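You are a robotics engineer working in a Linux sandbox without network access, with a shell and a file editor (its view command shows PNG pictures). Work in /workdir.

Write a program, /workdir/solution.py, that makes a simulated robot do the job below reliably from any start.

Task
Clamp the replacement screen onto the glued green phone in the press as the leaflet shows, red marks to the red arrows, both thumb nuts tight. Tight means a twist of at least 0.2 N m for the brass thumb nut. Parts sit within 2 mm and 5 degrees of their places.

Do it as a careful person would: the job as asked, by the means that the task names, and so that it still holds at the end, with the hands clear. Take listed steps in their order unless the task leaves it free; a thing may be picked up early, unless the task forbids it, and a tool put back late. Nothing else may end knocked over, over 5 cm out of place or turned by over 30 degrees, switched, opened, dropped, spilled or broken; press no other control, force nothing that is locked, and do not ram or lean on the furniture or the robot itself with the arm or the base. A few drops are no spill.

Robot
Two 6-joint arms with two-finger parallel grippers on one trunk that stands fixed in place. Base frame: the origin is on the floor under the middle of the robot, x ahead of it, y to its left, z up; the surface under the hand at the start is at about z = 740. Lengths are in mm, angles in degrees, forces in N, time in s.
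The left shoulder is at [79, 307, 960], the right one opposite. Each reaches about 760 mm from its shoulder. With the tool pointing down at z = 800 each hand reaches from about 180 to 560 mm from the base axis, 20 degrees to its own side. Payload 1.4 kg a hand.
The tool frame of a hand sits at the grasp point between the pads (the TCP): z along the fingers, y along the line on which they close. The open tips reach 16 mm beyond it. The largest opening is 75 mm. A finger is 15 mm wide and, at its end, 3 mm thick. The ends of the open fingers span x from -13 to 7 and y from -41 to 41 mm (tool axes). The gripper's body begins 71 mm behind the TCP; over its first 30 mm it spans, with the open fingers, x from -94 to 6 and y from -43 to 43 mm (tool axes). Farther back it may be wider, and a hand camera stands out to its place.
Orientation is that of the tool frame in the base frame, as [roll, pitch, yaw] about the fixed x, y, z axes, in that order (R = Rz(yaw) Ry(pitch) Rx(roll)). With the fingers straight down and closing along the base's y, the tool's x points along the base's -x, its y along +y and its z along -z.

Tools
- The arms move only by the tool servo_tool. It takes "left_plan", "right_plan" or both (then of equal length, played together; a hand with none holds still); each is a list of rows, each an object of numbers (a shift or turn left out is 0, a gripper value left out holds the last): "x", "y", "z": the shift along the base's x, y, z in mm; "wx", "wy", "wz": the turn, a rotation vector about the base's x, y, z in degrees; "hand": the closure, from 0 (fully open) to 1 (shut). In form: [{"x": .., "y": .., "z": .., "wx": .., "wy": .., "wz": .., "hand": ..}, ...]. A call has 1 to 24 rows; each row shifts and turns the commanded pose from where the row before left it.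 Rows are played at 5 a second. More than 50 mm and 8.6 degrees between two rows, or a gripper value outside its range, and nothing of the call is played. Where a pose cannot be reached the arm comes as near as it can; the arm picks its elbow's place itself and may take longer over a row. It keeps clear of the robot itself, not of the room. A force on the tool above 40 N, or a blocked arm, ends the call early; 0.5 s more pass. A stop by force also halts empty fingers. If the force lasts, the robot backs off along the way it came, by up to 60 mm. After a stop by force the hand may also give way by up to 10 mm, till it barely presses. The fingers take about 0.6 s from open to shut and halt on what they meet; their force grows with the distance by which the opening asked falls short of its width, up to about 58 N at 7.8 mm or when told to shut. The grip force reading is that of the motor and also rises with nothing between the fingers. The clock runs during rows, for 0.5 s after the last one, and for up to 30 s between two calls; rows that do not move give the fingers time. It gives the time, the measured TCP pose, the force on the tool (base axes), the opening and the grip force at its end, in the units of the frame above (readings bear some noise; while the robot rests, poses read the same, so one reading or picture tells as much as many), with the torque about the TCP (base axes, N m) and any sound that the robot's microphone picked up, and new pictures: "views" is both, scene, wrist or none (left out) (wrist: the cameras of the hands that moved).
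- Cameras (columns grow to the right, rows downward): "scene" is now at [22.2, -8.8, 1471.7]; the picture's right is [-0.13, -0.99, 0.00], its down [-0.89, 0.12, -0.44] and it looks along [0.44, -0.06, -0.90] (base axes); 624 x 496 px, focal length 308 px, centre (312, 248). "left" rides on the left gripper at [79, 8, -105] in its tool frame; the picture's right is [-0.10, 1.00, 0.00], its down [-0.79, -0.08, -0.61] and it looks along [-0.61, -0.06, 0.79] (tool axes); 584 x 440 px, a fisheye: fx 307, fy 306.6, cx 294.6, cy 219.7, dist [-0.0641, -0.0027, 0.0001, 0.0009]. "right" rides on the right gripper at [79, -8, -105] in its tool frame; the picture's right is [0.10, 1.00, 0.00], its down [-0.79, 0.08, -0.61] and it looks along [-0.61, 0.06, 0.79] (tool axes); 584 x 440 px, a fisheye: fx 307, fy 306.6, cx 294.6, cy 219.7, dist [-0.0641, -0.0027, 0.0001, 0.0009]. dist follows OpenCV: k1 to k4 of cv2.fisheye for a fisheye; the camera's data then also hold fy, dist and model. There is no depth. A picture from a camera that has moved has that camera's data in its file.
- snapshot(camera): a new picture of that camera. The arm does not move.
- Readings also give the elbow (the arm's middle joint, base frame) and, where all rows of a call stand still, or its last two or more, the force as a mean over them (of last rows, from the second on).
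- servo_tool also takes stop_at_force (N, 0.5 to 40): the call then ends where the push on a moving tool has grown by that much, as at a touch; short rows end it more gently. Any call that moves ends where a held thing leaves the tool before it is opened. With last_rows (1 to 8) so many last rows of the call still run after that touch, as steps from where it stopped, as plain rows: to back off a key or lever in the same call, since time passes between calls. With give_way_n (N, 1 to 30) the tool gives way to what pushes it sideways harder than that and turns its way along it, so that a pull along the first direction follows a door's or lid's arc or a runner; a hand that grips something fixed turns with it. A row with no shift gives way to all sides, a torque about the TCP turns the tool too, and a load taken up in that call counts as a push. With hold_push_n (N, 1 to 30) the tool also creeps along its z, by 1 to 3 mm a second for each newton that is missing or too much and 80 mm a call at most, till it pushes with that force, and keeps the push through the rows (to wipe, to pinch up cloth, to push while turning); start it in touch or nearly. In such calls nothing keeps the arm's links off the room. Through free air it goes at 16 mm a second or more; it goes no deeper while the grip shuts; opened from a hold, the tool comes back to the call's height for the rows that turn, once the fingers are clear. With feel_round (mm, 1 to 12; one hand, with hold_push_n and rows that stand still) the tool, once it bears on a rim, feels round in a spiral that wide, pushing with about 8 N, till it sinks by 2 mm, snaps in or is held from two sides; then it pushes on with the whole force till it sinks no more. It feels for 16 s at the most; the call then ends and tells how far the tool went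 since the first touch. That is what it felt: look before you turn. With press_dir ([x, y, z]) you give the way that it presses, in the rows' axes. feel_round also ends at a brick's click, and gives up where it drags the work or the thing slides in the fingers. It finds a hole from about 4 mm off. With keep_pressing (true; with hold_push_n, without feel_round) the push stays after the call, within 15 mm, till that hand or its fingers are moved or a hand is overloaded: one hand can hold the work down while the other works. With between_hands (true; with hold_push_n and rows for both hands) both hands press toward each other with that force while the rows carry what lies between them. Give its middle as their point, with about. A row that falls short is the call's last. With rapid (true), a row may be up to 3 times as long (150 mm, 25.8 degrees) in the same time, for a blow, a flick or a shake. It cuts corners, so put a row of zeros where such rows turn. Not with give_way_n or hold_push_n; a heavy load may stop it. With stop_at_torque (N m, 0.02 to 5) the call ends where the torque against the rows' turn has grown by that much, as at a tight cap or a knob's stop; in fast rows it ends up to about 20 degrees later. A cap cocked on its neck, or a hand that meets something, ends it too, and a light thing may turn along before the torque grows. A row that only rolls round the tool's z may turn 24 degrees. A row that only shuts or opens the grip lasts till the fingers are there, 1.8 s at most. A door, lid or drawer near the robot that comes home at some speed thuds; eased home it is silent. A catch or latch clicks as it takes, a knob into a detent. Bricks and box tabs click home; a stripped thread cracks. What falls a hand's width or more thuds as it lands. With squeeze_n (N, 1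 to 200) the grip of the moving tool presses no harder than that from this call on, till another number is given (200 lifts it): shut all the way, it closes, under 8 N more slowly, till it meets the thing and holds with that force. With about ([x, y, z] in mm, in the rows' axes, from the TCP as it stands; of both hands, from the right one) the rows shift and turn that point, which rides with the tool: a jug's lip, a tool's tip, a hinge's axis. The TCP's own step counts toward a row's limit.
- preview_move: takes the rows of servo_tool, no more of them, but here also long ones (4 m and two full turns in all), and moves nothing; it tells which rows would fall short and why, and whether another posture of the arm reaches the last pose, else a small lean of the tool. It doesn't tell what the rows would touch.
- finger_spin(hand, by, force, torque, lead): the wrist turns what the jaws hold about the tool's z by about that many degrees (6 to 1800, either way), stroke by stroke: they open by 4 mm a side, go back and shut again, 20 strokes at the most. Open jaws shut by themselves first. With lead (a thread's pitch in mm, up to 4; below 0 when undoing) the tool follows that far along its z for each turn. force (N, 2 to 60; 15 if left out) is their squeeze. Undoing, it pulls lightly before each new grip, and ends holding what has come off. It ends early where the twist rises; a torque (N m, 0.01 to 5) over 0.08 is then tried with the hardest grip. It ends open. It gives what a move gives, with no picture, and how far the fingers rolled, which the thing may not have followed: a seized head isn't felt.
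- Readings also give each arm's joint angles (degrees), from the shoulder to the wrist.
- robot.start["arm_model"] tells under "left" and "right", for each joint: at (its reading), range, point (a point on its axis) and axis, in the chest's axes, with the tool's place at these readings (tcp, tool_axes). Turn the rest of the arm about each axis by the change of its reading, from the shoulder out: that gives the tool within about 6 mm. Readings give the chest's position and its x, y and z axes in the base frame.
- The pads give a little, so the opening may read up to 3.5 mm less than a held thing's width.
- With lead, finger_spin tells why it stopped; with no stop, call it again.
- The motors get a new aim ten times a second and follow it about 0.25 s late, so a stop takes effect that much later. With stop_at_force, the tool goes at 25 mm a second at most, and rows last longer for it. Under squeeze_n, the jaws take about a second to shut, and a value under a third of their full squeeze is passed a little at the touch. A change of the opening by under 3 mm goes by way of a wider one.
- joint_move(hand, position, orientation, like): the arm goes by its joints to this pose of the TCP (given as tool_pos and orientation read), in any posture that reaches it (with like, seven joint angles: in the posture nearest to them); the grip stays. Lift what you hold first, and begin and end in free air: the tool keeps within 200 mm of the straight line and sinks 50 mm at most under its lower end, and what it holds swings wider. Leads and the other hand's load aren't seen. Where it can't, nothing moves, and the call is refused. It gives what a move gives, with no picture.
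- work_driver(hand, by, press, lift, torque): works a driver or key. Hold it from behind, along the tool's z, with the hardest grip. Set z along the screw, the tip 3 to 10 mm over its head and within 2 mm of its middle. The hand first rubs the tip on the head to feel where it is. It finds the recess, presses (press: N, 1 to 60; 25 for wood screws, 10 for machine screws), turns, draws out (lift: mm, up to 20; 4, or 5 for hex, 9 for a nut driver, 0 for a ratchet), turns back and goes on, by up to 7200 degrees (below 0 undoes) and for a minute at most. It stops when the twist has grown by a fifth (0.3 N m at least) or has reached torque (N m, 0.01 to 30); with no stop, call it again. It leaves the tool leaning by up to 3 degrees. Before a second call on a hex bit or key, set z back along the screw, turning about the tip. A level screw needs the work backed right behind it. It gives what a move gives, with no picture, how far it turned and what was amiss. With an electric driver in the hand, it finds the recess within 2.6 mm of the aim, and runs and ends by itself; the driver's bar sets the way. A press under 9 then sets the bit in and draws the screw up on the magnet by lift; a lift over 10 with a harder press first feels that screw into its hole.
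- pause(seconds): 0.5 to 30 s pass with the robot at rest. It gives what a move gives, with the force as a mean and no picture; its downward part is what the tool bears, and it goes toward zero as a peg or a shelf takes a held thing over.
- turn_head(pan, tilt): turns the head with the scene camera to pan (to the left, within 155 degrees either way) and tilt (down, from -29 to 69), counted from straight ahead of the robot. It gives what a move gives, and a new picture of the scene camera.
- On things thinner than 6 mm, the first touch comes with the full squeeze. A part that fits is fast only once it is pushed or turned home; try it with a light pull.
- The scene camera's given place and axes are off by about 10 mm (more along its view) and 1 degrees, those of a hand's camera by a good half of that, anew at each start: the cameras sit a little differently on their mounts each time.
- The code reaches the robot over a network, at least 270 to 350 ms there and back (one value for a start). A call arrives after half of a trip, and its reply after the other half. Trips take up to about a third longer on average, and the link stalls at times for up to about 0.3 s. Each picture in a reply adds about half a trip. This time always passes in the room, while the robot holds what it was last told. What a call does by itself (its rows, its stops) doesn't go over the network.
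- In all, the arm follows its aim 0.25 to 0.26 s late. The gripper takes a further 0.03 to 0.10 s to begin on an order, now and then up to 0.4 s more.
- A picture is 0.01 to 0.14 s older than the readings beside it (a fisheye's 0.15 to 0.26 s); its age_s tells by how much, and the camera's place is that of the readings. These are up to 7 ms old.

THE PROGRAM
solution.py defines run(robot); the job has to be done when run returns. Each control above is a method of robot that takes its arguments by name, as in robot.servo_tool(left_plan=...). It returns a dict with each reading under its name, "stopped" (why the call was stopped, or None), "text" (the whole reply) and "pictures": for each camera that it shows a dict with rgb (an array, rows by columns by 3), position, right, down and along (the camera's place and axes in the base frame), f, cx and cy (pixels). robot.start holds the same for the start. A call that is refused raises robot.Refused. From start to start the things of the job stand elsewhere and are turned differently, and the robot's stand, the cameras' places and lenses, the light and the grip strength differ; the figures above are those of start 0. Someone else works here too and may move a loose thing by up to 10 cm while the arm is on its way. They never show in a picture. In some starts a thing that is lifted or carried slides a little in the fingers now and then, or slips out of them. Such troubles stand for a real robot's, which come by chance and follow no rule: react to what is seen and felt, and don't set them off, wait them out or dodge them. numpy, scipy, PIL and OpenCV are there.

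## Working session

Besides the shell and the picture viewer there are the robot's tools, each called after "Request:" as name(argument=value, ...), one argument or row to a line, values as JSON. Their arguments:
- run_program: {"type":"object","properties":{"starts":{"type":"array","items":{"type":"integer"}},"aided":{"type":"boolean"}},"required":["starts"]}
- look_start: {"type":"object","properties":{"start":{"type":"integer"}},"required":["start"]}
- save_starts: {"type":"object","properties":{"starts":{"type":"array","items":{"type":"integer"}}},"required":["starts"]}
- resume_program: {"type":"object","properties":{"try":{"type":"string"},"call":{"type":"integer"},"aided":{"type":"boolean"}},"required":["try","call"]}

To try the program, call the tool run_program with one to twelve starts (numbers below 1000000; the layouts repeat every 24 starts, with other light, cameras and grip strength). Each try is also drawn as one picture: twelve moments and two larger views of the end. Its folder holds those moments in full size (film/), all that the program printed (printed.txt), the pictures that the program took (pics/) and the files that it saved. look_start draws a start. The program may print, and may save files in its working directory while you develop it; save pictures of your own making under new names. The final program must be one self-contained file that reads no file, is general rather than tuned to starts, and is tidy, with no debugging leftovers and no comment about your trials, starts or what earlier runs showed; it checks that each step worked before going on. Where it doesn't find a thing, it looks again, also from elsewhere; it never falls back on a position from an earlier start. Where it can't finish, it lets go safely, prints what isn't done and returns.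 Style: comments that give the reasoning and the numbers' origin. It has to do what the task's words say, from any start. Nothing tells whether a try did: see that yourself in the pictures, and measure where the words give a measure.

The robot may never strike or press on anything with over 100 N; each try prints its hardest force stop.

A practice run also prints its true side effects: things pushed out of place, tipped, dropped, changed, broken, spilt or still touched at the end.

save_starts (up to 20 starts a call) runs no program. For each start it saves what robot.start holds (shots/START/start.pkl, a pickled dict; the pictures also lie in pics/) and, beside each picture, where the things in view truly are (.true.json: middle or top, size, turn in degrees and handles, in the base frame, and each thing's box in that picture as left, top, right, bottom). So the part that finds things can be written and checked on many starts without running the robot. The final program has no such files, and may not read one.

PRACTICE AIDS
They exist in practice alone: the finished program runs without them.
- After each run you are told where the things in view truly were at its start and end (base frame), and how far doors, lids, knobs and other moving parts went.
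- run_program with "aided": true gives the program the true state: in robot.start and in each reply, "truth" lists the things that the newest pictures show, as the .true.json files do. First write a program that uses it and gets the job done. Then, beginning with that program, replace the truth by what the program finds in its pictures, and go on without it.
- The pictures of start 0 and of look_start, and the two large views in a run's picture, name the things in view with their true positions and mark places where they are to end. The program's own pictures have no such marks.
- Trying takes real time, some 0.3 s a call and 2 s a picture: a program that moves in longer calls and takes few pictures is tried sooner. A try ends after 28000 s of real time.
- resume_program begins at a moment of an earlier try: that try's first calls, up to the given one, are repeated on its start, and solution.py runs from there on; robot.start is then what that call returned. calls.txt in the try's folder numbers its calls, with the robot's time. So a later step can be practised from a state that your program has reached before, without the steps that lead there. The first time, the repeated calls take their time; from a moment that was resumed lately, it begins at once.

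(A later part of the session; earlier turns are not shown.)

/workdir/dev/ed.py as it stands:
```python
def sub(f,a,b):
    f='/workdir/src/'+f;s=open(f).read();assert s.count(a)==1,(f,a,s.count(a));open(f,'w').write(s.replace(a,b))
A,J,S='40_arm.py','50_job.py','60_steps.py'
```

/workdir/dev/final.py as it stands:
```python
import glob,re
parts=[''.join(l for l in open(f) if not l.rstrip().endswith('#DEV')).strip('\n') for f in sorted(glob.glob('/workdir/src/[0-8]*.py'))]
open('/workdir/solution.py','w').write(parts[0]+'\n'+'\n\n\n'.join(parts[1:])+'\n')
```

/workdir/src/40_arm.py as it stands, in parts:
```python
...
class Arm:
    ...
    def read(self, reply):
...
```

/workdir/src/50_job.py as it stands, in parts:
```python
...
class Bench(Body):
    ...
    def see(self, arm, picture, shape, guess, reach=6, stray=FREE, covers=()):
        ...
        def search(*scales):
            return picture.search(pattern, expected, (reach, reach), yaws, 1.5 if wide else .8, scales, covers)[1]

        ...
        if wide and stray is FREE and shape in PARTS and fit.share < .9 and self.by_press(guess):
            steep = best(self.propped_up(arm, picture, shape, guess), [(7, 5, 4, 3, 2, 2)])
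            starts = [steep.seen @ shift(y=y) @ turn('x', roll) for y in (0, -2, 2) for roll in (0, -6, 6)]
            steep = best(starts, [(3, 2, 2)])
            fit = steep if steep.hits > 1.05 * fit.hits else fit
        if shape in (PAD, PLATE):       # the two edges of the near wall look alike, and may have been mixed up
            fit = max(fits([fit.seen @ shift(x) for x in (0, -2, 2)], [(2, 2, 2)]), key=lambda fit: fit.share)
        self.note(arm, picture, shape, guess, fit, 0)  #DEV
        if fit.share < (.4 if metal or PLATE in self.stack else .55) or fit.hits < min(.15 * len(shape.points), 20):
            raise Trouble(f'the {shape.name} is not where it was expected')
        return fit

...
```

```bash
cd /workdir && python dev/final.py && python dev/lint.py; awk 'length>120' solution.py; wc -l solution.py; nproc; cat dev/build.sh dev/v.sh dev/a73.py dev/a74.py dev/e34.py dev/e20.py; ls runs | tail -20
```

```text
unused arg nudge self
unused arg park self
unused arg propped_up self
unused arg let_go self
unused arg reach_out self
unused arg holding_nut_at self
unused globals ['run']
unknown attrs set()
1815 solution.py
2
#!/bin/bash
# build.sh [state.pkl] : dev build
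cd /workdir
(for f in src/[1-8]*.py; do cat $f; echo; done; cat dev/dbg.py; [ -n "$1" ] && python dev/mkstate.py $1; cat dev/${2:-e20}.py) > solution.py
python -m py_compile solution.py && python -m pyflakes solution.py 2>/dev/null | head
#!/bin/bash
# v.sh run from to [extra filter]
sed -n "/$2/,/$3/p" /workdir/runs/$1/log.txt | grep -v "TRUTH \(lay\|put\|ori\|sur\|ins\|free\|set\)\|^Look\|== \(free\|surv\)\|${4:-NOTHING}" | sed 's/  */ /g; s/score 0.00 //; s/; nut.*//; s/ off \[.*//; s/, <function[^>]*>//; s/; the commanded pose[^|]*//' | cut -c1-${W:-170}
import sys,time;sys.path.insert(0,'/workdir/dev')
from lib import *
def cases(run):
    d='/workdir/runs/'+run;L=pickle.load(open(d+'/log.pkl','rb'));order=pickle.load(open(d+'/order.pkl','rb'))
    files=sorted(glob.glob(d+'/pics/*.png'),key=lambda f:int(f.split('/')[-1].split('_')[0]))[-len(order):]
    for e in L:
        yield e,files[order.index(e['n'])]
def pic(f):
    j=json.load(open(f[:-4]+'.json'));j['rgb']=cv2.imread(f)[:,:,::-1];return Picture(j)
class FA:
    covers=Arm.covers
    def __init__(s,e): s.camera,s.mount,s.opening=e['camera'],e['mount'],e['opening']
SH={s.name:s for s in PARTS}
J=Job.__new__(Job);J.stack={};J.by_press=lambda p:abs(p[1,3])<150;last=[None]
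J.note=lambda arm,p,shape,guess,fit,sc:last.__setitem__(0,fit)
def refit(e,f,reach=45):
    p=pic(f);t=time.time()
    try: J.see(FA(e),p,SH[e['shape']],e['guess'],reach)
    except Trouble: pass
    fit=last[0];w=e['camera']@fit.seen
    print(f.split('runs/')[1],e['shape'],'was %.2f now %.2f hits %.0f'%(e['share'],fit.share,fit.hits),w[:3,3].round(),'yaw %.0f tilt %.0f (was %.0f) %.1fs'%(yaw_of(w),tilt_of(w),tilt_of(e['camera']@e['seen']),time.time()-t))
    return draw(p,[(SH[e['shape']],fit.seen)],1)
if __name__=='__main__':
    ims=[]
    for r in sys.argv[1:]:
      for d in sorted(glob.glob('/workdir/runs/'+r)):
        T=open(d+'/log.txt').read().split('\n')
        import re
        first={int(m[1]) for a,b in zip(T,T[1:]) if a.startswith('== pick_part') and (m:=re.match(r'  see#(\d+)',b))}
        for e,f in cases(d.split('/')[-1]):
            if e['n'] in first and e['share']<.9: ims.append(refit(e,f))
    tile(ims[:6],3,'t')
# a74.py run:n ... : draws the logged fits
import sys;sys.path.insert(0,'/workdir/dev')
from a73 import *
ALL={v.name:v for v in list(globals().values()) if isinstance(v,Shape)}
ims=[]
for a in sys.argv[1:]:
    r,ns=a.split(':');C=list(cases(r))
    for n in map(int,ns.split(',')):
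        c=[(e,f) for e,f in C if e['n']==n]
        im=draw(pic(c[0][1]),[(ALL[e['shape']],e['seen']) for e,f in c],1);cv2.putText(im,f'{r} {n}',(5,20),0,.6,(0,0,255),2);ims.append(im[:330])
tile(ims,3,'t')
import random
class Done(Exception): pass
def _stop(self,side): raise Done
Job.put_nut_on=_stop
_DROPS={'phone':1,'screen':1,'pad':2,'plate':2};_ARMED=[None]
_pp=Job.place_part
def _place(self,arm,shape):
    if _DROPS[shape.name]>0: _DROPS[shape.name]-=1;_ARMED[0]=[arm,int(random.random()<.35)]
    try: _pp(self,arm,shape)
    finally: _ARMED[0]=None
Job.place_part=_place
_pl=Body.play
def _play(self,**o):
    a=_ARMED[0]
    if a and a[0].rows:
        if a[1]: a[1]-=1
        else:
            arm=a[0];_ARMED[0]=None
            left=np.cumsum([[r.get('x',0),r.get('y',0)] for r in arm.rows][::-1],0)[::-1];d=np.linalg.norm(left,axis=1)
            k=int(np.argmin(abs(d-random.random()*min(d[0],190))));arm.rows=arm.rows[:k+2];arm.rows[k]['hand']=1-(arm.opening+8)/75
            print('DROP',arm.load.name,left[k])
            _pl(self);self.retake_aims();raise Trouble('drop%d'%_N[0])
    _pl(self,**o)
Body.play=_play
_run=run
_work=Job.work
def _w(self):
    import traceback,sys
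    if 'STATE' in globals() and not self.tuned: restore(self,STATE)
    try: _work(self)
    except Trouble as t: print('TROUBLE call',_N[0],t,'|',' '.join(f.name for f in traceback.extract_tb(sys.exc_info()[2]) if len(f.name)>2));_TR.append(str(t));self.setbacks+=25*(_TR.count(str(t))>=4);raise
Job.work=_w;_TR=[]
def run(robot):
    def body(r):
        _run(r);r.snapshot(camera='scene');print('END',r.last['clock'],'calls',_N[0])
    logged(body)(robot)
    print([t[:44].replace("a move ended early (stopped in ","") for t in _TR],[l for l in open('log.txt') if l.startswith(('The screen is','Not done','END'))])
_run=run
_work=Job.work
def _w(self):
    import traceback,sys
    if 'STATE' in globals() and not self.tuned: restore(self,STATE)
    try: _work(self)
    except Trouble as t: print('TROUBLE call',_N[0],t,'|',' '.join(f.name for f in traceback.extract_tb(sys.exc_info()[2]) if len(f.name)>2));_TR.append(str(t));self.setbacks+=25*(_TR.count(str(t))>=7);raise
Job.work=_w;_TR=[]
def run(robot):
    def body(r):
        _run(r);r.snapshot(camera='scene');print('END',r.last['clock'],'calls',_N[0])
    logged(body)(robot)
    print(_TR,[l for l in open('log.txt') if l.startswith(('The screen is','Not done','END'))])
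061_start136
062_start136
063_start129
063_start136
064_start142
065_start142
066_start142
067_start101
067_start114
067_start118
067_start12
067_start129
067_start136
067_start2
067_start20
067_start7
067_start73
067_start75
067_start89
068_start118
```

```bash
cd /workdir && grep -n "TROUBLE\|DROP" runs/067_start75/log.txt | cut -c1-200; echo; grep -n "TROUBLE\|DROP" runs/067_start20/log.txt | cut -c1-200; tail -40 runs/067_start75/log.txt | cut -c1-260
```

```text
41:DROP phone [ -84.  -160.6]
44:TROUBLE call 41 drop41 | work lay _place place_part misfit look _play
123:DROP screen [-39.2 -44.3]
126:TROUBLE call 104 drop104 | work lay _place place_part misfit look _play
249:DROP pad [20.5 15.9]
252:TROUBLE call 208 drop208 | work lay _place place_part misfit look _play
300:DROP pad [-17.4  26.9]
303:TROUBLE call 255 drop255 | work lay _place place_part misfit look _play
413:DROP plate [-90.2 111.1]
416:TROUBLE call 347 drop347 | work lay _place place_part misfit look _play
474:DROP plate [41.4  5.5]
477:TROUBLE call 402 drop402 | work lay _place place_part misfit look _play
486:TROUBLE call 406 the press is not where it was expected | work orient see_press see
495:TROUBLE call 410 the press is not where it was expected | work orient see_press see
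504:TROUBLE call 414 the press is not where it was expected | work orient see_press see
513:TROUBLE call 418 the press is not where it was expected | work orient see_press see

39:DROP phone [ -36.3 -162.1]
42:TROUBLE call 39 drop39 | work lay _place place_part misfit look _play
118:DROP screen [ 23.  -13.2]
121:TROUBLE call 98 drop98 | work lay _place place_part misfit look _play
212:DROP pad [-6.9 11.4]
215:TROUBLE call 175 drop175 | work lay _place place_part misfit look _play
262:DROP pad [-27.7  45.9]
265:TROUBLE call 222 drop222 | work lay _place place_part misfit look _play
289:TROUBLE call 238 the fingers shut to 59 mm, not on the pad | work lay put_back pick_part grasp
419:DROP plate [-103.9   97.5]
422:TROUBLE call 342 drop342 | work lay _place place_part misfit look _play
472:DROP plate [5.7 0.6]
475:TROUBLE call 389 drop389 | work lay _place place_part misfit look _play
502:TROUBLE call 410 the press is not where it was expected | work lay put_back pick_part make_way slide_press see_press see
513:TROUBLE call 415 the press is not where it was expected | work orient see_press see
540:TROUBLE call 436 the press is not where it was expected | work lay put_back pick_part make_way slide_press see_press see
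567:TROUBLE call 457 the press is not where it was expected | work lay put_back pick_part make_way slide_press see_press see
== free_hands [] call 402 t 830.8
  TRUTH free_hands phone 460,6,758 -92 t0; screen 461,6,760 -92 t0; pad 477,12,765 -83 t0; plate 403,-2,755 -92 t24; nut 327,9,747 137 t0; nut 655,-24,747 -43 t0; black 482,-301,747 -78 t0; grey  524,306,746 -71 t0
== orient [] call 403 t 836.2
== survey [] call 403 t 836.2
  TRUTH survey phone 460,6,758 -92 t0; screen 461,6,760 -92 t0; pad 477,12,765 -83 t0; plate 403,-2,755 -92 t24; nut 327,9,747 137 t0; nut 655,-24,747 -43 t0; black 482,-301,747 -78 t0; grey  524,306,746 -71 t0
  see#406 l press score 0.00 share 0.45 hits 84 at [466.24  -8.14 755.48   0.06   0.26 -91.89] vs guess [ 4.82 51.6   0.98 -0.12  0.21 -6.89] off [ 0.11  0.27 -0.67  0.59 -0.47  0.81]
  TRUTH orient phone 460,6,758 -92 t0; screen 461,6,760 -92 t0; pad 477,12,765 -83 t0; plate 403,-2,755 -92 t24; nut 327,9,747 137 t0; nut 655,-24,747 -43 t0; base 460,5,765 -92 t0; black 482,-301,747 -78 t0; grey  524,306,746 -71 t0
TROUBLE call 406 the press is not where it was expected | work orient see_press see
Looking again, since the press is not where it was expected.
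== free_hands [] call 406 t 847.0
  TRUTH free_hands phone 460,6,758 -92 t0; screen 461,6,760 -92 t0; pad 477,12,765 -83 t0; plate 403,-2,755 -92 t24; nut 327,9,747 137 t0; nut 655,-24,747 -43 t0; black 482,-301,747 -78 t0; grey  524,306,746 -71 t0
== orient [] call 407 t 852.1
== survey [] call 407 t 852.1
  TRUTH survey phone 460,6,758 -92 t0; screen 461,6,760 -92 t0; pad 477,12,765 -83 t0; plate 403,-2,755 -92 t24; nut 327,9,747 137 t0; nut 655,-24,747 -43 t0; black 482,-301,747 -78 t0; grey  524,306,746 -71 t0
  see#410 l press score 0.00 share 0.45 hits 84 at [466.28  -8.38 754.96  -0.22   0.5  -91.96] vs guess [ 6.06 52.89  0.46 -0.45  0.19 -6.96] off [ 0.11  0.27 -0.67  0.59 -0.47  0.81]
  TRUTH orient phone 460,6,758 -92 t0; screen 461,6,760 -92 t0; pad 477,12,765 -83 t0; plate 403,-2,755 -92 t24; nut 327,9,747 137 t0; nut 655,-24,747 -43 t0; base 460,5,765 -92 t0; black 482,-301,747 -78 t0; grey  524,306,746 -71 t0
TROUBLE call 410 the press is not where it was expected | work orient see_press see
Looking again, since the press is not where it was expected.
== free_hands [] call 410 t 862.4
  TRUTH free_hands phone 460,6,758 -92 t0; screen 461,6,760 -92 t0; pad 477,12,765 -83 t0; plate 403,-2,755 -92 t24; nut 327,9,747 137 t0; nut 655,-24,747 -43 t0; black 482,-301,747 -78 t0; grey  524,306,746 -71 t0
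== orient [] call 411 t 867.0
== survey [] call 411 t 867.0
  TRUTH survey phone 460,6,758 -92 t0; screen 461,6,760 -92 t0; pad 477,12,765 -83 t0; plate 403,-2,755 -92 t24; nut 327,9,747 137 t0; nut 655,-24,747 -43 t0; black 482,-301,747 -78 t0; grey  524,306,746 -71 t0
  see#414 l press score 0.00 share 0.42 hits 81 at [466.88  -8.29 755.09  -0.45   0.56 -91.94] vs guess [ 4.33 49.9   0.59 -0.63  0.11 -8.94] off [ 0.11  0.27 -0.67  0.59 -0.47  0.81]
  TRUTH orient phone 460,6,758 -92 t0; screen 461,6,760 -92 t0; pad 477,12,765 -83 t0; plate 403,-2,755 -92 t24; nut 327,9,747 137 t0; nut 655,-24,747 -43 t0; base 460,5,765 -92 t0; black 482,-301,747 -78 t0; grey  524,306,746 -71 t0
TROUBLE call 414 the press is not where it was expected | work orient see_press see
Looking again, since the press is not where it was expected.
== free_hands [] call 414 t 877.5
  TRUTH free_hands phone 460,6,758 -92 t0; screen 461,6,760 -92 t0; pad 477,12,765 -83 t0; plate 403,-2,755 -92 t24; nut 327,9,747 137 t0; nut 655,-24,747 -43 t0; black 482,-301,747 -78 t0; grey  524,306,746 -71 t0
== orient [] call 415 t 882.4
== survey [] call 415 t 882.4
  TRUTH survey phone 460,6,758 -92 t0; screen 461,6,760 -92 t0; pad 477,12,765 -83 t0; plate 403,-2,755 -92 t24; nut 327,9,747 137 t0; nut 655,-24,747 -43 t0; black 482,-301,747 -78 t0; grey  524,306,746 -71 t0
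  see#418 l press score 0.00 share 0.45 hits 82 at [467.03  -8.54 754.56  -0.4    0.22 -91.98] vs guess [ 5.83 50.75  0.06 -0.4  -0.09 -8.98] off [ 0.11  0.27 -0.67  0.59 -0.47  0.81]
  TRUTH orient phone 460,6,758 -92 t0; screen 461,6,760 -92 t0; pad 477,12,765 -83 t0; plate 403,-2,755 -92 t24; nut 327,9,747 137 t0; nut 655,-24,747 -43 t0; base 460,5,765 -92 t0; grey  524,306,746 -71 t0; black 482,-301,747 -78 t0
TROUBLE call 418 the press is not where it was expected | work orient see_press see
Looking again, since the press is not where it was expected.
== free_hands [] call 418 t 893.7
  TRUTH free_hands phone 460,6,758 -92 t0; screen 461,6,760 -92 t0; pad 477,12,765 -83 t0; plate 403,-2,755 -92 t24; nut 327,9,747 137 t0; nut 655,-24,747 -43 t0; black 482,-301,747 -78 t0; grey  524,306,746 -71 t0
Not done: the plate is not in the press; the left stud has no nut; the right stud has no nut; the nuts are not tight.
END 898.6 calls 420
```

```bash
cd /workdir && cat > dev/a75.py <<'E'
import glob,re
for f in sorted(glob.glob('/workdir/runs/0[4-6]*/log.txt')):
    T=open(f).read().split('\n')
    for i,l in enumerate(T):
        m=re.match(r'\s+see#(\d+) (\w) press score \S+ share (\S+) hits (\d+) at \[([^\]]*)\] vs guess \[([^\]]*)\]',l)
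        if m and float(m[3])<.58:
            tr=[x for x in T[max(0,i-60):i+30] if 'TRUTH' in x and 'base' in x]
            prev=[x for x in T[:i] if 'TRUTH' in x and 'plate' in x][-1:]
            b=re.search(r'base ([^;]*)',tr[-1])[1] if tr else None
            pl=re.search(r'plate ([^;]*)',prev[-1])[1] if prev else None
            a=[round(float(v)) for v in m[5].split()]
            print(f.split('/')[3],m[1],m[2],m[3],m[4],a,'| base',b,'| plate',pl)
E
python dev/a75.py | tail -70; sed -n '470,570p' runs/067_start20/log.txt | grep -v "TRUTH \(lay\|put\|ori\|ins\|free\|set\|pick\|make\|slide\)\|^Look" | sed 's/  */ /g; s/score 0.00 //; s/; nut.*//; s/ off \[.*//' | cut -c1-190
```

```text
056_start94 478 l 0.57 146 [519, -37, 756, 0, 0, -90] | base 498,-47,765 -91 t0 | plate 465,-20,771 -89 t0
056_start94 479 r 0.54 151 [522, -40, 755, 0, 0, -92] | base 498,-47,765 -91 t0 | plate 465,-20,771 -89 t0
057_start100 542 r 0.57 145 [537, 34, 759, -2, 0, -92] | base 546,23,765 -91 t0 | plate 466,9,771 -91 t0
057_start101 997 r 0.54 135 [464, 5, 753, 0, 0, -91] | base 499,22,765 -89 t0 | plate 466,11,771 -90 t0
057_start101 1009 l 0.44 122 [495, 17, 755, 0, 1, -88] | base 499,22,765 -89 t0 | plate 466,11,771 -90 t0
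057_start101 1009 l 0.49 113 [496, 15, 755, 0, 1, -88] | base 499,22,765 -89 t0 | plate 466,11,771 -90 t0
057_start101 1010 r 0.53 147 [492, 6, 759, -2, 2, -90] | base 499,22,765 -89 t0 | plate 466,11,771 -90 t0
057_start101 1010 r 0.55 123 [497, 18, 756, -1, -1, -90] | base 499,22,765 -89 t0 | plate 466,11,771 -90 t0
057_start102 473 r 0.47 89 [462, 3, 754, 6, -4, -92] | base 506,61,765 -91 t0 | plate 463,21,771 -93 t0
057_start103 191 r 0.57 132 [404, 11, 754, 0, 1, -88] | base 438,26,765 -89 t0 | plate 438,26,771 -89 t0
057_start103 191 r 0.56 130 [403, 11, 754, 0, 1, -88] | base 438,26,765 -89 t0 | plate 438,26,771 -89 t0
057_start103 397 l 0.51 150 [403, 14, 751, 1, 1, -88] | base 444,27,765 -88 t0 | plate 437,26,771 -89 t0
057_start103 398 r 0.54 156 [397, 6, 759, -3, 2, -89] | base 444,27,765 -88 t0 | plate 437,26,771 -89 t0
057_start103 398 r 0.55 128 [403, 14, 754, -1, 0, -88] | base 444,27,765 -88 t0 | plate 437,26,771 -89 t0
057_start103 409 r 0.57 158 [410, 10, 756, -1, 0, -88] | base 444,27,765 -88 t0 | plate 437,26,771 -89 t0
057_start104 564 r 0.57 166 [526, -117, 756, 0, 0, -91] | base 505,-108,765 -90 t0 | plate 420,-32,771 -86 t0
057_start105 492 r 0.56 146 [446, -29, 752, 0, 0, -88] | base 448,-37,765 -88 t0 | plate 449,-37,771 -88 t0
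057_start97 468 r 0.56 149 [464, -9, 751, 0, 0, -89] | base 459,-20,765 -90 t0 | plate 459,-21,771 -90 t0
057_start97 485 r 0.57 150 [460, -16, 758, -3, 0, -91] | base 547,-18,765 -89 t0 | plate 459,-21,771 -90 t0
057_start97 504 r 0.54 139 [554, -10, 756, 1, -1, -88] | base 547,-18,765 -89 t0 | plate 459,-21,771 -90 t0
057_start97 504 r 0.48 99 [550, -13, 757, 3, -2, -90] | base 547,-18,765 -89 t0 | plate 459,-21,771 -90 t0
057_start98 575 l 0.57 160 [409, -79, 756, 0, 0, -88] | base 445,-100,765 -90 t0 | plate 412,-73,771 -88 t0
057_start98 589 l 0.56 153 [444, -106, 757, 0, 0, -90] | base 445,-100,765 -90 t0 | plate 412,-73,771 -88 t0
057_start99 520 r 0.51 137 [466, -43, 757, -2, 1, -93] | base 491,16,765 -93 t0 | plate 460,-2,771 -93 t0
057_start99 520 r 0.56 120 [470, -34, 754, -2, 0, -94] | base 491,16,765 -93 t0 | plate 460,-2,771 -93 t0
057_start99 534 r 0.50 129 [502, -19, 755, 0, 0, -93] | base 491,16,765 -93 t0 | plate 460,-2,771 -93 t0
057_start99 534 r 0.53 114 [502, -18, 754, 0, 0, -93] | base 491,16,765 -93 t0 | plate 460,-2,771 -93 t0
058_start107 422 r 0.56 160 [502, -77, 760, -2, 2, -90] | base 508,-56,765 -90 t0 | plate 468,-20,771 -87 t0
058_start108 398 r 0.57 139 [462, 14, 752, 0, -1, -90] | base 502,23,765 -90 t0 | plate 462,9,771 -91 t0
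058_start108 410 r 0.57 139 [505, 27, 755, 0, 0, -89] | base 502,23,765 -90 t0 | plate 462,9,771 -91 t0
058_start109 517 r 0.53 136 [399, 24, 756, -3, 0, -89] | base 497,69,765 -88 t0 | plate 418,34,771 -88 t0
058_start109 517 r 0.52 104 [400, 27, 754, 1, -2, -90] | base 497,69,765 -88 t0 | plate 418,34,771 -88 t0
058_start109 533 l 0.56 161 [480, 64, 756, 0, 0, -88] | base 497,69,765 -88 t0 | plate 418,34,771 -88 t0
058_start109 534 r 0.51 131 [484, 65, 753, 0, 1, -87] | base 497,69,765 -88 t0 | plate 418,34,771 -88 t0
058_start109 534 r 0.50 99 [481, 65, 753, 3, -1, -89] | base 497,69,765 -88 t0 | plate 418,34,771 -88 t0
058_start110 455 l 0.55 156 [464, 11, 752, 0, 1, -89] | base 499,-15,765 -89 t0 | plate 469,-8,771 -88 t0
058_start110 468 l 0.52 141 [497, 1, 756, 0, 0, -89] | base 499,-15,765 -89 t0 | plate 469,-8,771 -88 t0
058_start113 408 l 0.55 145 [400, -70, 752, 1, 0, -88] | base 500,-110,765 -89 t0 | plate 408,-70,771 -88 t0
058_start113 427 l 0.53 139 [487, -111, 754, 0, -1, -89] | base 500,-110,765 -89 t0 | plate 408,-70,771 -88 t0
058_start116 462 r 0.55 139 [472, 12, 752, -1, 0, -89] | base 497,25,765 -88 t0 | plate 469,16,771 -90 t0
058_start116 462 r 0.54 111 [474, 11, 752, 0, -1, -90] | base 497,25,765 -88 t0 | plate 469,16,771 -90 t0
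058_start116 474 l 0.54 156 [501, 21, 754, 0, 1, -88] | base 497,25,765 -88 t0 | plate 469,16,771 -90 t0
058_start116 475 r 0.50 129 [502, 18, 755, 0, -1, -88] | base 497,25,765 -88 t0 | plate 469,16,771 -90 t0
058_start116 475 r 0.49 102 [502, 18, 756, 1, -1, -88] | base 497,25,765 -88 t0 | plate 469,16,771 -90 t0
067_start101 687 r 0.57 107 [469, -1, 755, 0, 0, -91] | base 463,9,765 -90 t0 | plate 416,-1,758 -90 t33
067_start136 134 l 0.35 62 [499, 32, 757, 0, -2, -83] | base 494,12,765 -86 t0 | plate 567,-285,757 -94 t0
067_start2 160 l 0.19 31 [450, -65, 755, 4, -3, -87] | base 440,-71,765 -85 t0 | plate 485,-459,757 -101 t0
067_start20 394 r 0.56 107 [450, 37, 752, -1, 0, -90] | base 469,15,765 -90 t0 | plate 418,15,759 -87 t34
067_start20 394 r 0.57 107 [462, 39, 755, -1, 0, -90] | base 469,15,765 -90 t0 | plate 418,15,759 -87 t34
067_start20 410 r 0.54 102 [463, 40, 755, 0, 0, -90] | base 469,15,765 -90 t0 | plate 418,15,759 -87 t34
067_start20 415 r 0.52 97 [463, 39, 755, 0, 0, -90] | base 469,15,765 -90 t0 | plate 418,15,759 -87 t34
067_start20 420 r 0.57 114 [463, 40, 755, 0, 0, -90] | base 469,15,765 -90 t0 | plate 418,15,759 -87 t34
067_start20 420 r 0.57 113 [456, 40, 755, 0, 0, -90] | base 469,15,765 -90 t0 | plate 418,15,759 -87 t34
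067_start20 436 r 0.54 102 [456, 40, 754, 1, -1, -90] | base 469,15,765 -90 t0 | plate 418,15,759 -87 t34
067_start20 441 r 0.56 108 [458, 41, 752, 0, 1, -89] | base 469,15,765 -90 t0 | plate 418,15,759 -87 t34
067_start20 441 r 0.56 108 [463, 40, 753, 0, 1, -89] | base 469,15,765 -90 t0 | plate 418,15,759 -87 t34
067_start20 457 r 0.54 100 [463, 39, 756, 0, 0, -89] | base 469,15,765 -90 t0 | plate 418,15,759 -87 t34
067_start73 544 r 0.55 110 [473, 12, 759, 0, -2, -88] | base 470,-8,765 -89 t0 | plate 409,-5,754 -89 t22
067_start73 574 l 0.55 110 [471, 0, 754, -1, 1, -89] | base 470,-8,765 -89 t0 | plate 406,-5,753 -89 t20
067_start73 578 l 0.53 106 [470, 1, 753, 0, 0, -89] | base 470,-8,765 -89 t0 | plate 406,-5,753 -89 t20
067_start73 582 l 0.54 112 [472, 0, 753, 0, 0, -89] | base 470,-8,765 -89 t0 | plate 406,-5,753 -89 t20
067_start73 586 l 0.57 116 [470, 0, 754, 0, 0, -89] | base 470,-8,765 -89 t0 | plate 406,-5,753 -89 t20
067_start73 586 l 0.57 116 [467, 1, 754, 0, 1, -89] | base 470,-8,765 -89 t0 | plate 406,-5,753 -89 t20
067_start73 587 r 0.56 117 [470, 0, 756, 0, -1, -88] | base 470,-8,765 -89 t0 | plate 406,-5,753 -89 t20
067_start73 587 r 0.56 115 [466, 0, 756, 0, -1, -88] | base 470,-8,765 -89 t0 | plate 406,-5,753 -89 t20
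067_start73 592 r 0.36 71 [468, 7, 761, 0, -2, -88] | base 470,-8,765 -89 t0 | plate 406,-5,753 -89 t20
067_start75 406 l 0.45 84 [466, -8, 755, 0, 0, -92] | base 460,5,765 -92 t0 | plate 403,-2,755 -92 t24
067_start75 410 l 0.45 84 [466, -8, 755, 0, 0, -92] | base 460,5,765 -92 t0 | plate 403,-2,755 -92 t24
067_start75 414 l 0.42 81 [467, -8, 755, 0, 1, -92] | base 460,5,765 -92 t0 | plate 403,-2,755 -92 t24
067_start75 418 l 0.45 82 [467, -9, 755, 0, 0, -92] | base 460,5,765 -92 t0 | plate 403,-2,755 -92 t24
 see#386 r press share 0.89 hits 64 at [456.64 39.46 746.13 -1.19 -6.22 -90.8 ] vs guess [-0.09 4.28 -8.37 3.19 -4.72 -1.13]
 see#386 r press share 1.00 hits 62 at [449.74 43.16 757.84 0.33 -0.46 -89.57] vs guess [-3.76 -2.69 3.34 0.51 -0.08 1.44]
DROP plate [5.7 0.6]
 TRUTH place_part phone 469,15,758 -90 t0; screen 470,15,760 -90 t0; pad 465,16,764 -87 t0; plate 418,15,759 -87 t34
TROUBLE call 389 drop389 | work lay _place place_part misfit look _play
== free_hands [] call 389 t 828.8
== orient [] call 390 t 834.4
== survey [] call 390 t 834.4
 TRUTH survey phone 469,15,758 -90 t0; screen 470,15,760 -90 t0; pad 465,16,764 -87 t0; plate 418,15,759 -87 t34
 see#393 l press share 0.63 hits 123 at [454.09 39.27 754.55 -0.22 0.32 -89.24] vs guess [-0.06 -8.28 0.05 -0.34 0.06 -0.24]
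 see#393 l press share 0.63 hits 121 at [462.39 39.3 754.28 -0.04 0.11 -89.42] vs guess [ 0.05 0.02 -0.22 -0.09 0.04 -0.03]
 see#394 r press share 0.56 hits 107 at [449.64 36.86 751.96 -1.09 0.16 -89.61] vs guess [ 2.37 -12.75 -2.54 -0.8 -0.59 -0.16]
 see#394 r press share 0.57 hits 107 at [461.81 39.08 755.27 -0.61 -0.31 -89.9 ] vs guess [ 0.27 -0.56 0.77 -0.19 -0.58 -0.21]
== lay ['plate'] call 394 t 845.1
== put_back ['right', 'plate'] call 397 t 854.4
 see#399 r black board share 1.00 hits 112 at [ 497.97 -270.77 746.13 0.05 -0.07 -90.69] vs guess [13.83 -1.12 0.13 0.08 -0.02 -1.69]
== pick_part ['right', 'plate', <function Job.put_back.<locals>.grip at 0x7f98c52a0860>] call 399 t 857.8
 see#401 r plate share 0.91 hits 136 at [409.69 43.07 762.05 26.82 -23.53 -85.03] vs guess [-4.58 -0.21 1.05 32.35 1.27 -0.55]
 see#403 r plate share 0.94 hits 116 at [409.68 42.49 765.74 26.92 -24.89 -84.75] vs guess [ 0.5 1.96 3.15 0.94 -0.75 0.37]
 see#405 r plate share 0.93 hits 136 at [408.88 42.27 764.28 27.3 -25.24 -84.71] vs guess [ 0.19 -1.48 -0.77 0.47 0. -0.03]
== slide_press [[497.0, 41.0, 754.0]] call 405 t 871.8
 see#409 l press share 0.61 hits 117 at [461.68 39.15 754.46 0.03 -0.1 -89.59] vs guess [ 0.21 -0.68 -0.04 0.09 -0.05 0.36]
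 see#409 l press share 0.61 hits 117 at [462.34 39.38 754.71 -0.14 0.16 -89.51] vs guess [-0.02 -0.03 0.21 -0.19 0.01 0.04]
 see#410 r press share 0.54 hits 102 at [463.49 40.42 755.04 -0.2 0.34 -89.67] vs guess [-1.06 1.13 0.54 -0.34 0.09 -0.15]
TROUBLE call 410 the press is not where it was expected | work lay put_back pick_part make_way slide_press see_press see
== free_hands [] call 410 t 884.9
== orient [] call 411 t 892.3
== survey [] call 411 t 892.3
 TRUTH survey phone 469,15,758 -90 t0; screen 470,15,760 -90 t0; pad 465,16,764 -87 t0; plate 418,15,759 -87 t34
 see#414 l press share 0.59 hits 110 at [462. 39.39 753.79 0.07 -0.14 -89.56] vs guess [ 1.17 12.12 -0.71 0.13 -0.05 -0.56]
 see#414 l press share 0.58 hits 107 at [449.95 40.19 754.29 0.07 -0.13 -89.52] vs guess [ 0.16 0.09 -0.21 0.13 -0.04 0.01]
 see#415 r press share 0.52 hits 97 at [462.52 39.32 754.78 -0.48 0.14 -89.7 ] vs guess [ 1.14 12.64 0.28 -0.4 -0.22 -0.19]
TROUBLE call 415 the press is not where it was expected | work orient see_press see
== free_hands [] call 415 t 903.5
== orient [] call 416 t 910.5
== survey [] call 416 t 910.5
 TRUTH survey phone 469,15,758 -90 t0; screen 470,15,760 -90 t0; pad 465,16,764 -87 t0; plate 418,15,759 -87 t34
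 see#419 l press share 0.64 hits 112 at [450.95 40.24 754.04 0.1 -0.29 -89.61] vs guess [ 0.02 -5.42 -0.46 0.25 -0.13 -0.61]
 see#419 l press share 0.62 hits 111 at [456.47 40.2 754.4 -0.17 0.04 -89.58] vs guess [ 0.16 0.11 -0.1 -0.14 -0.08 0.02]
 see#420 r press share 0.57 hits 114 at [462.91 40.06 754.7 -0.06 0.29 -89.51] vs guess [ 0.34 6.54 0.2 -0.22 0.15 0.08]
 see#420 r press share 0.57 hits 113 at [456.16 40.31 754.77 -0.2 0.08 -89.66] vs guess [ 0.04 -0.21 0.27 -0.18 -0.07 -0.1 ]
== lay ['plate'] call 420 t 921.0
== put_back ['right', 'plate'] call 423 t 930.2
 see#425 r black board share 1.00 hits 122 at [ 491.73 -269.84 746.24 -0.08 -0.24 -90.74] vs guess [15.57 -0.01 0.24 0.1 -0.2 -1.74]
== pick_part ['right', 'plate', <function Job.put_back.<locals>.grip at 0x7f98c548d620>] call 425 t 933.6
 see#427 r plate share 0.89 hits 133 at [403.48 43.18 761.79 26.39 -22.96 -85.19] vs guess [-4.22 -0.87 0.79 31.69 1.65 0.36]
 see#429 r plate share 0.92 hits 114 at [403.73 43.13 765.78 27.02 -24.88 -84.92] vs guess [-0.03 2.3 3.27 1.63 -0.8 0.27]
 see#431 r plate share 0.96 hits 139 at [402.86 43.1 764.22 27.38 -25.38 -84.65] vs guess [ 0.01 -1.59 -0.82 0.56 -0.05 0.2 ]
== slide_press [[491.0, 42.0, 754.0]] call 431 t 951.2
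 see#435 l press share 0.61 hits 116 at [456.77 39.94 755.35 0.04 -0.05 -89.4 ] vs guess [ 0.41 0.41 0.85 0.05 -0.01 0.26]
 see#435 l press share 0.61 hits 116 at [456.18 40.55 754.84 0.01 0.07 -89.45] vs guess [-0.2 -0.18 0.34 -0.04 0.05 0.01]
 see#436 r press share 0.54 hits 102 at [456.13 40.26 753.86 0.52 -0.57 -89.82] vs guess [ 0.09 -0.23 -0.64 0.69 -0.03 -0.36]
TROUBLE call 436 the press is not where it was expected | work lay put_back pick_part make_way slide_press see_press see
== free_hands [] call 436 t 964.6
== orient [] call 437 t 972.4
== survey [] call 437 t 972.4
 TRUTH survey phone 469,15,758 -90 t0; screen 470,15,760 -90 t0; pad 465,16,764 -87 t0; plate 418,15,759 -87 t34
 see#440 l press share 0.66 hits 125 at [456.03 40.85 754.31 0.1 -0. -89.47] vs guess [-2.12 -6.8 -0.19 0.07 0.06 -0.47]
 see#440 l press share 0.65 hits 124 at [462.87 38.87 754.66 -0.1 0.22 -89.47] vs guess [-0.02 0.01 0.16 -0.21 0.08 0.03]
 see#441 r press share 0.56 hits 108 at [458.5 41.33 751.57 -0.07 0.97 -89.19] vs guess [-2.52 -4.34 -2.93 -0.66 0.58 0.29]
 see#441 r press share 0.56 hits 108 at [463.33 39.88 753.15 -0.14 0.69 -89.07] vs guess [-1.02 0.49 -1.35 -0.52 0.36 -0.08]
== lay ['plate'] call 441 t 983.5
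== put_back ['right', 'plate'] call 444 t 992.3
 see#446 r black board share 0.95 hits 115 at [ 497.5 -272.54 747.05 0.46 0.28 -90.49] vs guess [15.17 -2. 1.05 0.12 0.47 -1.49]
== pick_part ['right', 'plate', <function Job.put_back.<locals>.grip at 0x7f98c548d260>] call 446 t 995.8
 see#448 r plate share 0.91 hits 136 at [408.88 41.44 763.1 27.34 -23.83 -85.02] vs guess [-3.99 -0.91 2.1 32.89 1.39 -0.63]
 see#450 r plate share 0.94 hits 118 at [409.24 40.77 767.33 26.9 -25.12 -84.65] vs guess [ 0.58 2.58 3.39 0.54 -0.98 0.59]
 see#452 r plate share 0.95 hits 139 at [408.68 41.09 766.02 27.19 -25.36 -84.57] vs guess [-0.34 -1.17 -0.8 0.34 0.03 0.01]
== slide_press [[498.0, 41.0, 754.0]] call 452 t 1010.3
 see#456 l press share 0.61 hits 116 at [462.71 38.77 754.87 -0.16 0.25 -89.51] vs guess [ 0.08 -0.16 0.37 -0.26 0.06 -0.51]
 see#456 l press share 0.60 hits 115 at [462.81 38.94 754.48 0.02 0.01 -89.55] vs guess [-0.09 -0.06 -0.02 0.01 0.02 -0.03]
 see#457 r press share 0.54 hits 100 at [462.97 39.27 755.87 0.16 -0.18 -89.42] vs guess [-0.42 0.11 1.37 0.22 -0.01 0.12]
TROUBLE call 457 the press is not where it was expected | work lay put_back pick_part make_way slide_press see_press see
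== free_hands [] call 457 t 1023.3
```

```bash
cd /workdir && python - <<'E'
exec(open('dev/ed.py').read())
sub(J,"""        if fit.share < (.4 if metal or PLATE in self.stack else .55) or fit.hits < min(.15 * len(shape.points), 20):
""","""        # Metal shows poorly, and the plate, in its place or fallen, hides much of the press.
        least = .35 if shape.name == PRESS.name and fit.hits > 60 else .4 if metal or PLATE in self.stack else .55
        if fit.share < least or fit.hits < min(.15 * len(shape.points), 20):
""")
E
grep -n "see#.* screen \|TROUBLE\|^shut\|DROP" runs/067_start2/log.txt | sed 's/  */ /g; s/score 0.00 //' | cut -c1-210 | head -60; echo;  grep -n "see#.* screen \|TROUBLE\|^shut\|DROP" runs/067_start118/log.txt | sed 's/  */ /g; s/score 0.00 //' | cut -c1-210 | head -40; python dev/a74.py 067_start2:276,278,302 067_start118:89,111,113 2>&1 | tail -1
```

```text
19:shut nut 25.3 [ 1. -0.35 -8.52] 
53:shut phone 58.8 [-0.65 -1.33 -5.01] 
58:DROP phone [39.7 -2. ]
61:TROUBLE call 58 drop58 | work lay _place place_part misfit look _play
102:shut phone 58.5 [-1.35 -1.39 -5.32] 
192:TROUBLE call 160 the press is not where it was expected | work lay _place place_part misfit see_press see
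250:TROUBLE call 209 a move ended early (out of reach) | work lay put_back pick_part make_way slide_press drag _play play
268:shut phone 58.6 [-0.07 -0.62 -3.97] 
344: see#276 l screen share 0.60 hits 99 at [564.91 177.9 764.4 -6.18 -9.58 -79.24] vs guess [ -3.07 6.3 9.4 1.31 -10.42 0.52] off [ 0.16 1.98 -2.99 3.06 1.99 2.47]
345: see#278 l screen share 0.64 hits 99 at [566.26 178.77 762.77 -1.15 -9.68 -76.82] vs guess [-0.89 1.45 -1.53 3.86 2.87 2.1 ] off [ 0.16 1.98 -2.99 3.06 1.99 2.47]
358:shut screen 0.0 [ 0.15 0.21 -2.17] 
361:TROUBLE call 289 the fingers shut to 0 mm, not on the screen | work lay pick_part grasp
379: see#302 l screen share 0.39 hits 63 at [566.91 152.02 754.78 -1.36 -4.56 -78.73] vs guess [20.3 5.71 -0.22 1.75 -4.03 1.22] off [ 0.19 1.78 -2.98 3.18 2.08 2.54]
383:TROUBLE call 302 the screen is not where it was expected | work lay put_back pick_part see_part see
401: see#314 l screen share 0.24 hits 39 at [569.43 154.42 754.83 5.67 -9.58 -71.86] vs guess [23.3 7.74 -0.17 9.83 -3.46 7.91] off [ 0.13 1.79 -3. 3.15 2.04 2.44]
405:TROUBLE call 314 the screen is not where it was expected | work lay put_back pick_part see_part see
423: see#326 l screen share 0.94 hits 112 at [564.71 173.98 755.25 0.38 0.25 -80.17] vs guess [ 0.75 6.92 0.25 0.12 0.4 -0.17] off [ 0.14 1.78 -2.94 3.15 2.02 2.5 ]
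424: see#328 l screen share 0.92 hits 97 at [563.66 173.95 754.19 0.34 0.08 -80.15] vs guess [-0.66 -1.05 -0.89 0.19 0.25 0.04] off [ 0.16 1.8 -2.95 3.1 2.16 2.52]
432:shut screen 39.8 [45.03 -3.02 -5.37] 
436:TROUBLE call 334 the fingers shut to 40 mm, not on the screen | work lay put_back pick_part grasp
454: see#347 l screen share 0.45 hits 73 at [566.96 139.62 734.89 -4.32 -10.52 -77.12] vs guess [ 36.61 13.13 -20.11 3.29 -10.01 3.63] off [ 0.16 1.73 -2.82 2.98 2.06 2.45]
458:TROUBLE call 347 the screen is not where it was expected | work lay put_back pick_part see_part see
476: see#359 l screen share 0.36 hits 58 at [563.36 164.57 713.76 0.95 0.99 -80.24] vs guess [ 17.75 13.17 -41.24 0.1 1.26 -1.24] off [ 0.16 1.69 -2.78 3.02 2.02 2.35]
480:TROUBLE call 359 the screen is not where it was expected | work lay put_back pick_part see_part see

36:shut phone 58.5 [ 0.55 -0.08 -4.58] 
41:DROP phone [12.2 1.2]
44:TROUBLE call 42 drop42 | work lay _place place_part misfit look _play
65:shut phone 58.6 [-0.74 -2.34 -5.13] 
111: see#92 l screen share 0.92 hits 149 at [594.13 288.39 754.68 0.68 0.05 -53.47] vs guess [-2.72 -1.7 -0.32 0.56 0.35 1.53] off [-0.57 -0.06 0.3 -0.28 -3.47 -3.19]
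112: see#94 l screen share 0.95 hits 148 at [594.51 287.54 755.58 0.06 0.25 -53.43] vs guess [ 0.58 0.06 0.62 -0.06 0.24 0.03] off [-0.55 -0.1 0.32 -0.27 -3.34 -3.21]
117:shut screen 0.0 [-0.87 0.6 0.83] 
120:TROUBLE call 98 the fingers shut to 0 mm, not on the screen | work lay pick_part grasp
138: see#111 l screen share 0.90 hits 80 at [626.81 297.13 754.02 -1.38 -1.61 -54.35] vs guess [16.68 5.52 -0.98 -0.45 -1.99 1.64] off [-0.51 -0.2 0.23 -0.33 -3.13 -3.16]
139: see#113 l screen share 0.67 hits 57 at [614.95 310.76 756. -0.77 -1.46 -53.06] vs guess [-15.39 -2.04 1. -0.01 -1.59 1.18] off [-0.53 -0.38 0.26 -0. -3.7 -3.1 ]
146:shut screen 0.0 [46.16 0.98 1.34] 
150:TROUBLE call 118 the fingers shut to 0 mm, not on the screen | work lay put_back pick_part grasp
168: see#131 l screen share 0.96 hits 149 at [632.09 326.91 751.03 -7.47 5.91 -38.25] vs guess [-2.93 5.09 -3.97 -8.9 2.87 2.65] off [-0.52 -0.5 0.36 0.05 -3.54 -3.12]
169: see#133 l screen share 0.91 hits 155 at [632.95 325.54 751.15 -8.23 6.21 -38.13] vs guess [ 1.52 -0.56 0.12 -0.81 0.02 0.09] off [-0.52 -0.5 0.36 0.05 -3.54 -3.12]
175:shut screen 53.9 [-44.62 0.58 -2.74] 
183: see#142 l screen share 0.93 hits 147 at [590.2 292.14 757.12 0.48 0.43 -53.44] vs guess [-0.1 -1.39 2. 0.22 0.58 0.29] off [-0.52 -0.5 0.36 0.05 -3.54 -3.12]
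184: see#144 l screen share 0.95 hits 148 at [590.84 290.51 755.42 0.17 0.24 -53.37] vs guess [ 0.34 -0.23 0.08 0.05 0.28 0.14] off [-0.52 -0.22 0.25 -0.11 -3.26 -3.08]
192:shut screen 54.5 [-0.44 0.06 -4.49] 
195: see#154 l screen share 0.98 hits 131 at [431.68 18.94 821.2 0.1 0.28 -86.16] vs guess [ 0.51 -0.05 0.82 0.05 0.09 0.37] off [-0.5 -0.17 0.21 -0.17 -3.15 -3.01]
198:DROP screen [10.7 -5.4]
201:TROUBLE call 157 drop157 | work lay _place place_part misfit look _play
222: see#174 l screen share 0.96 hits 153 at [469.18 -10.21 763.01 -2.46 1.81 -87.56] vs guess [-0.16 -6.82 8.01 -2.74 -0.37 0.43] off [-0.44 -0.15 0.31 -0.34 -3.16 -3.13]
223: see#176 l screen share 0.95 hits 147 at [469.92 -9.08 762.98 -2.4 1.88 -87.25] vs guess [-1.1 0.79 0.02 -0.01 0.07 0.31] off [-0.44 -0.15 0.31 -0.34 -3.16 -3.13]
227:shut screen 58.6 [-0.24 5.46 -1.05] 
228: see#181 l screen share 0.80 hits 124 at [475.02 -7.92 762.46 -0.64 0.33 -86.35] vs guess [-0.91 5.16 -0.27 2.13 0.07 0.91] off [-0.44 -0.15 0.31 -0.34 -3.16 -3.13]
232:TROUBLE call 181 the fingers shut to 59 mm, not on the screen | work lay put_back pick_part grasp
267:shut pad 54.4 [44.46 -1.36 -4.12] 
280:shut pad 53.6 [-0.85 -1.8 -4.43] 
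283:DROP pad [-62.6 115.1]
286:TROUBLE call 220 drop220 | work lay _place place_part misfit look _play
308:shut pad 53.2 [-1.64 -1.21 -4.23] 
326:shut pad 53.2 [ 0.43 1.02 -4.47] 
329:DROP pad [-56.3 148.1]
332:TROUBLE call 261 drop261 | work lay _place place_part misfit look _play
357:shut pad 53.5 [ 1.06 -1.07 -2.88] 
409:shut plate 53.7 [-1.13 0.11 -6.33] 
412:DROP plate [-102.4 137.6]
415:TROUBLE call 322 drop322 | work lay _place place_part misfit look _play
446:shut plate 53.6 [-0.63 -0.56 -5.82] 
469:shut plate 53.7 [ 1.46 0.99 -3.72] 
IndexError: list index out of range
```

```bash
cd /workdir && python dev/a74.py 067_start2:276,278,302,314,326,347 2>&1 | tail -1; sed -n '330,362p' runs/067_start2/log.txt | sed 's/  */ /g; s/score 0.00 //; s/; nut.*//' | cut -c1-200
```

```text
 see#267 l press share 0.89 hits 121 at [443.41 -59.42 754.29 -0.08 0.07 -87.3 ] vs guess [-0.38 -0.52 -0.21 -0.09 -0. 0.05] off [ 0.15 1.96 -3.11 3.19 1.93 2.53]
misfit [ 1.66 1.31 8.2 -0.32 -0.77 0.02] [ 0.69 0.37 0.13 -0.49 -0.41 0.03] [-3.3 3.4 -0.2] [-0.18 0.32 -0.26 -0.72 0.3 -0.42]
 see#269 l phone share 0.91 hits 296 at [444.48 -60.08 761.66 -0.46 0.31 -87.21] vs guess [ 0.07 -0.06 -0.06 0.12 0.21 0.04] off [ 0.18 1.95 -3.12 3.17 1.92 2.55]
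 see#269 l press share 0.90 hits 131 at [444.66 -60.05 753.73 -0.01 -0.1 -87.3 ] vs guess [ 0.31 0.71 -0.77 0.06 -0.07 -0.02] off [ 0.18 1.95 -3.12 3.17 1.92 2.55]
lowered [ 0.04 -0.18 0.93 -0.55 -0.01 0.09] 1.2261845049823457 [0.1 0.8 3. ]
 TRUTH place_part phone 430,-65,758 -86 t1; screen 544,165,754 -79 t0; pad 399,-442,756 -101 t0; plate 485,-459,757 -101 t0
== inspect ['left', 'phone'] call 269 t 516.5
 see#271 l press share 0.93 hits 176 at [444.49 -59.39 756.07 0.28 -0.17 -87.3 ] vs guess [-0.36 0.56 1.57 0.29 0.06 -0.02] off [ 0.19 1.92 -3.11 3.2 1.92 2.54]
 see#271 l phone share 0.95 hits 328 at [443.56 -59.47 762.46 0.06 -0.32 -87.17] vs guess [ 0.05 -0.37 0.44 0.04 -0.21 0.11] off [ 0.16 1.98 -2.99 3.06 1.99 2.47]
RESULT phone [ 0.05 -0.37 0.44 0.04 -0.21 0.11]
 TRUTH inspect phone 430,-65,758 -86 t0; screen 544,165,754 -79 t0; pad 399,-442,756 -101 t0; plate 485,-459,757 -101 t0
 TRUTH lay phone 430,-65,758 -86 t0; screen 544,165,754 -79 t0; pad 399,-442,756 -101 t0; plate 485,-459,757 -101 t0
== lay ['screen'] call 271 t 520.5
== pick_part ['left', 'screen', <function Job.lay.<locals>.grip at 0x7fc38ac779c0>] call 274 t 525.0
 see#276 l screen share 0.60 hits 99 at [564.91 177.9 764.4 -6.18 -9.58 -79.24] vs guess [ -3.07 6.3 9.4 1.31 -10.42 0.52] off [ 0.16 1.98 -2.99 3.06 1.99 2.47]
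 see#278 l screen share 0.64 hits 99 at [566.26 178.77 762.77 -1.15 -9.68 -76.82] vs guess [-0.89 1.45 -1.53 3.86 2.87 2.1 ] off [ 0.16 1.98 -2.99 3.06 1.99 2.47]
 nudge [-0.17 0.18 0.12 -0.05 0.02 0.09] [-14.92 50.03 76.15 38.12 13.31 58.3 ] [-0.29 -1.33 0.24 -0.3 -0.58 -0.3 ] -0.34
 settle in 1 calls, to call 279 [-0.17 0.18 0.24 -0.2 0.07 0.09]
 nudge [ 0.99 -0.26 4.77 0. -0.49 -0.08] [-15.09 50.68 77.49 35.32 12.9 58.49] [-0.21 1.15 -0.22 0.28 -0.37 0.22] -0.3
 nudge [-0.65 0.1 -2.85 0.02 -0.26 0.06] [-15.1 50.97 78.59 34.27 12.9 58.19] [-0.21 0.86 0.24 -0.2 -0.37 -0.27] 0.15
 nudge [-1.12 0.15 -3.73 0.06 -0.12 0.04] [-15.11 51.09 78.51 34.49 12.9 58.21] [-0.19 0.75 -0.81 0.69 -0.38 -0.28] 0.16
 nudge [-0.38 -0.09 -1.27 0.05 -0.16 0.05] [-15.12 51.13 77.89 34.98 12.91 58.19] [-0.18 0.7 -0.68 0.72 -0.38 -0.27] 0.09
 nudge [-0.49 -0.09 -1.26 0.05 -0.13 0.04] [-15.12 51.14 77.86 35.06 12.91 58.2 ] [-0.18 0.7 -0.76 0.74 -0.38 -0.27] 0.04
 nudge [-0.44 -0.09 -1.26 0.05 -0.14 0.04] [-15.12 51.15 77.85 35.05 12.91 58.2 ] [-0.18 0.69 -0.76 0.77 -0.38 -0.27] 0.01
 nudge [-0.39 -0.09 -1.27 0.05 -0.14 0.04] [-15.12 51.16 77.82 35.05 12.91 58.2 ] [-0.18 0.67 -0.74 0.77 -0.38 -0.27] -0.0
 nudge [-0.39 -0.14 -1.15 0.05 -0.13 0.04] [-15.13 51.17 77.78 35.1 12.91 58.19] [-0.17 0.66 -0.74 0.76 -0.39 -0.26] -0.02
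 nudge [-0.05 -0.21 0.84 0.08 -0.14 -0.06] [-15.13 51.17 77.32 35.62 12.91 58.4 ] [-0.17 0.66 -0.3 0.28 -0.39 0.27] -0.03
 settle in 9 calls, to call 288 [-0.11 -0.42 0.76 0.14 -0.25 -0.12]
shut screen 0.0 [ 0.15 0.21 -2.17] 
 TRUTH pick_part phone 430,-65,758 -86 t0; screen 544,165,754 -79 t0; pad 399,-442,756 -101 t0; plate 485,-459,757 -101 t0
 TRUTH lay phone 430,-65,758 -86 t0; screen 544,165,754 -79 t0; pad 399,-442,756 -101 t0; plate 485,-459,757 -101 t0
TROUBLE call 289 the fingers shut to 0 mm, not on the screen | work lay pick_part grasp
Looking again, since the fingers shut to 0 mm, not on the screen.
```

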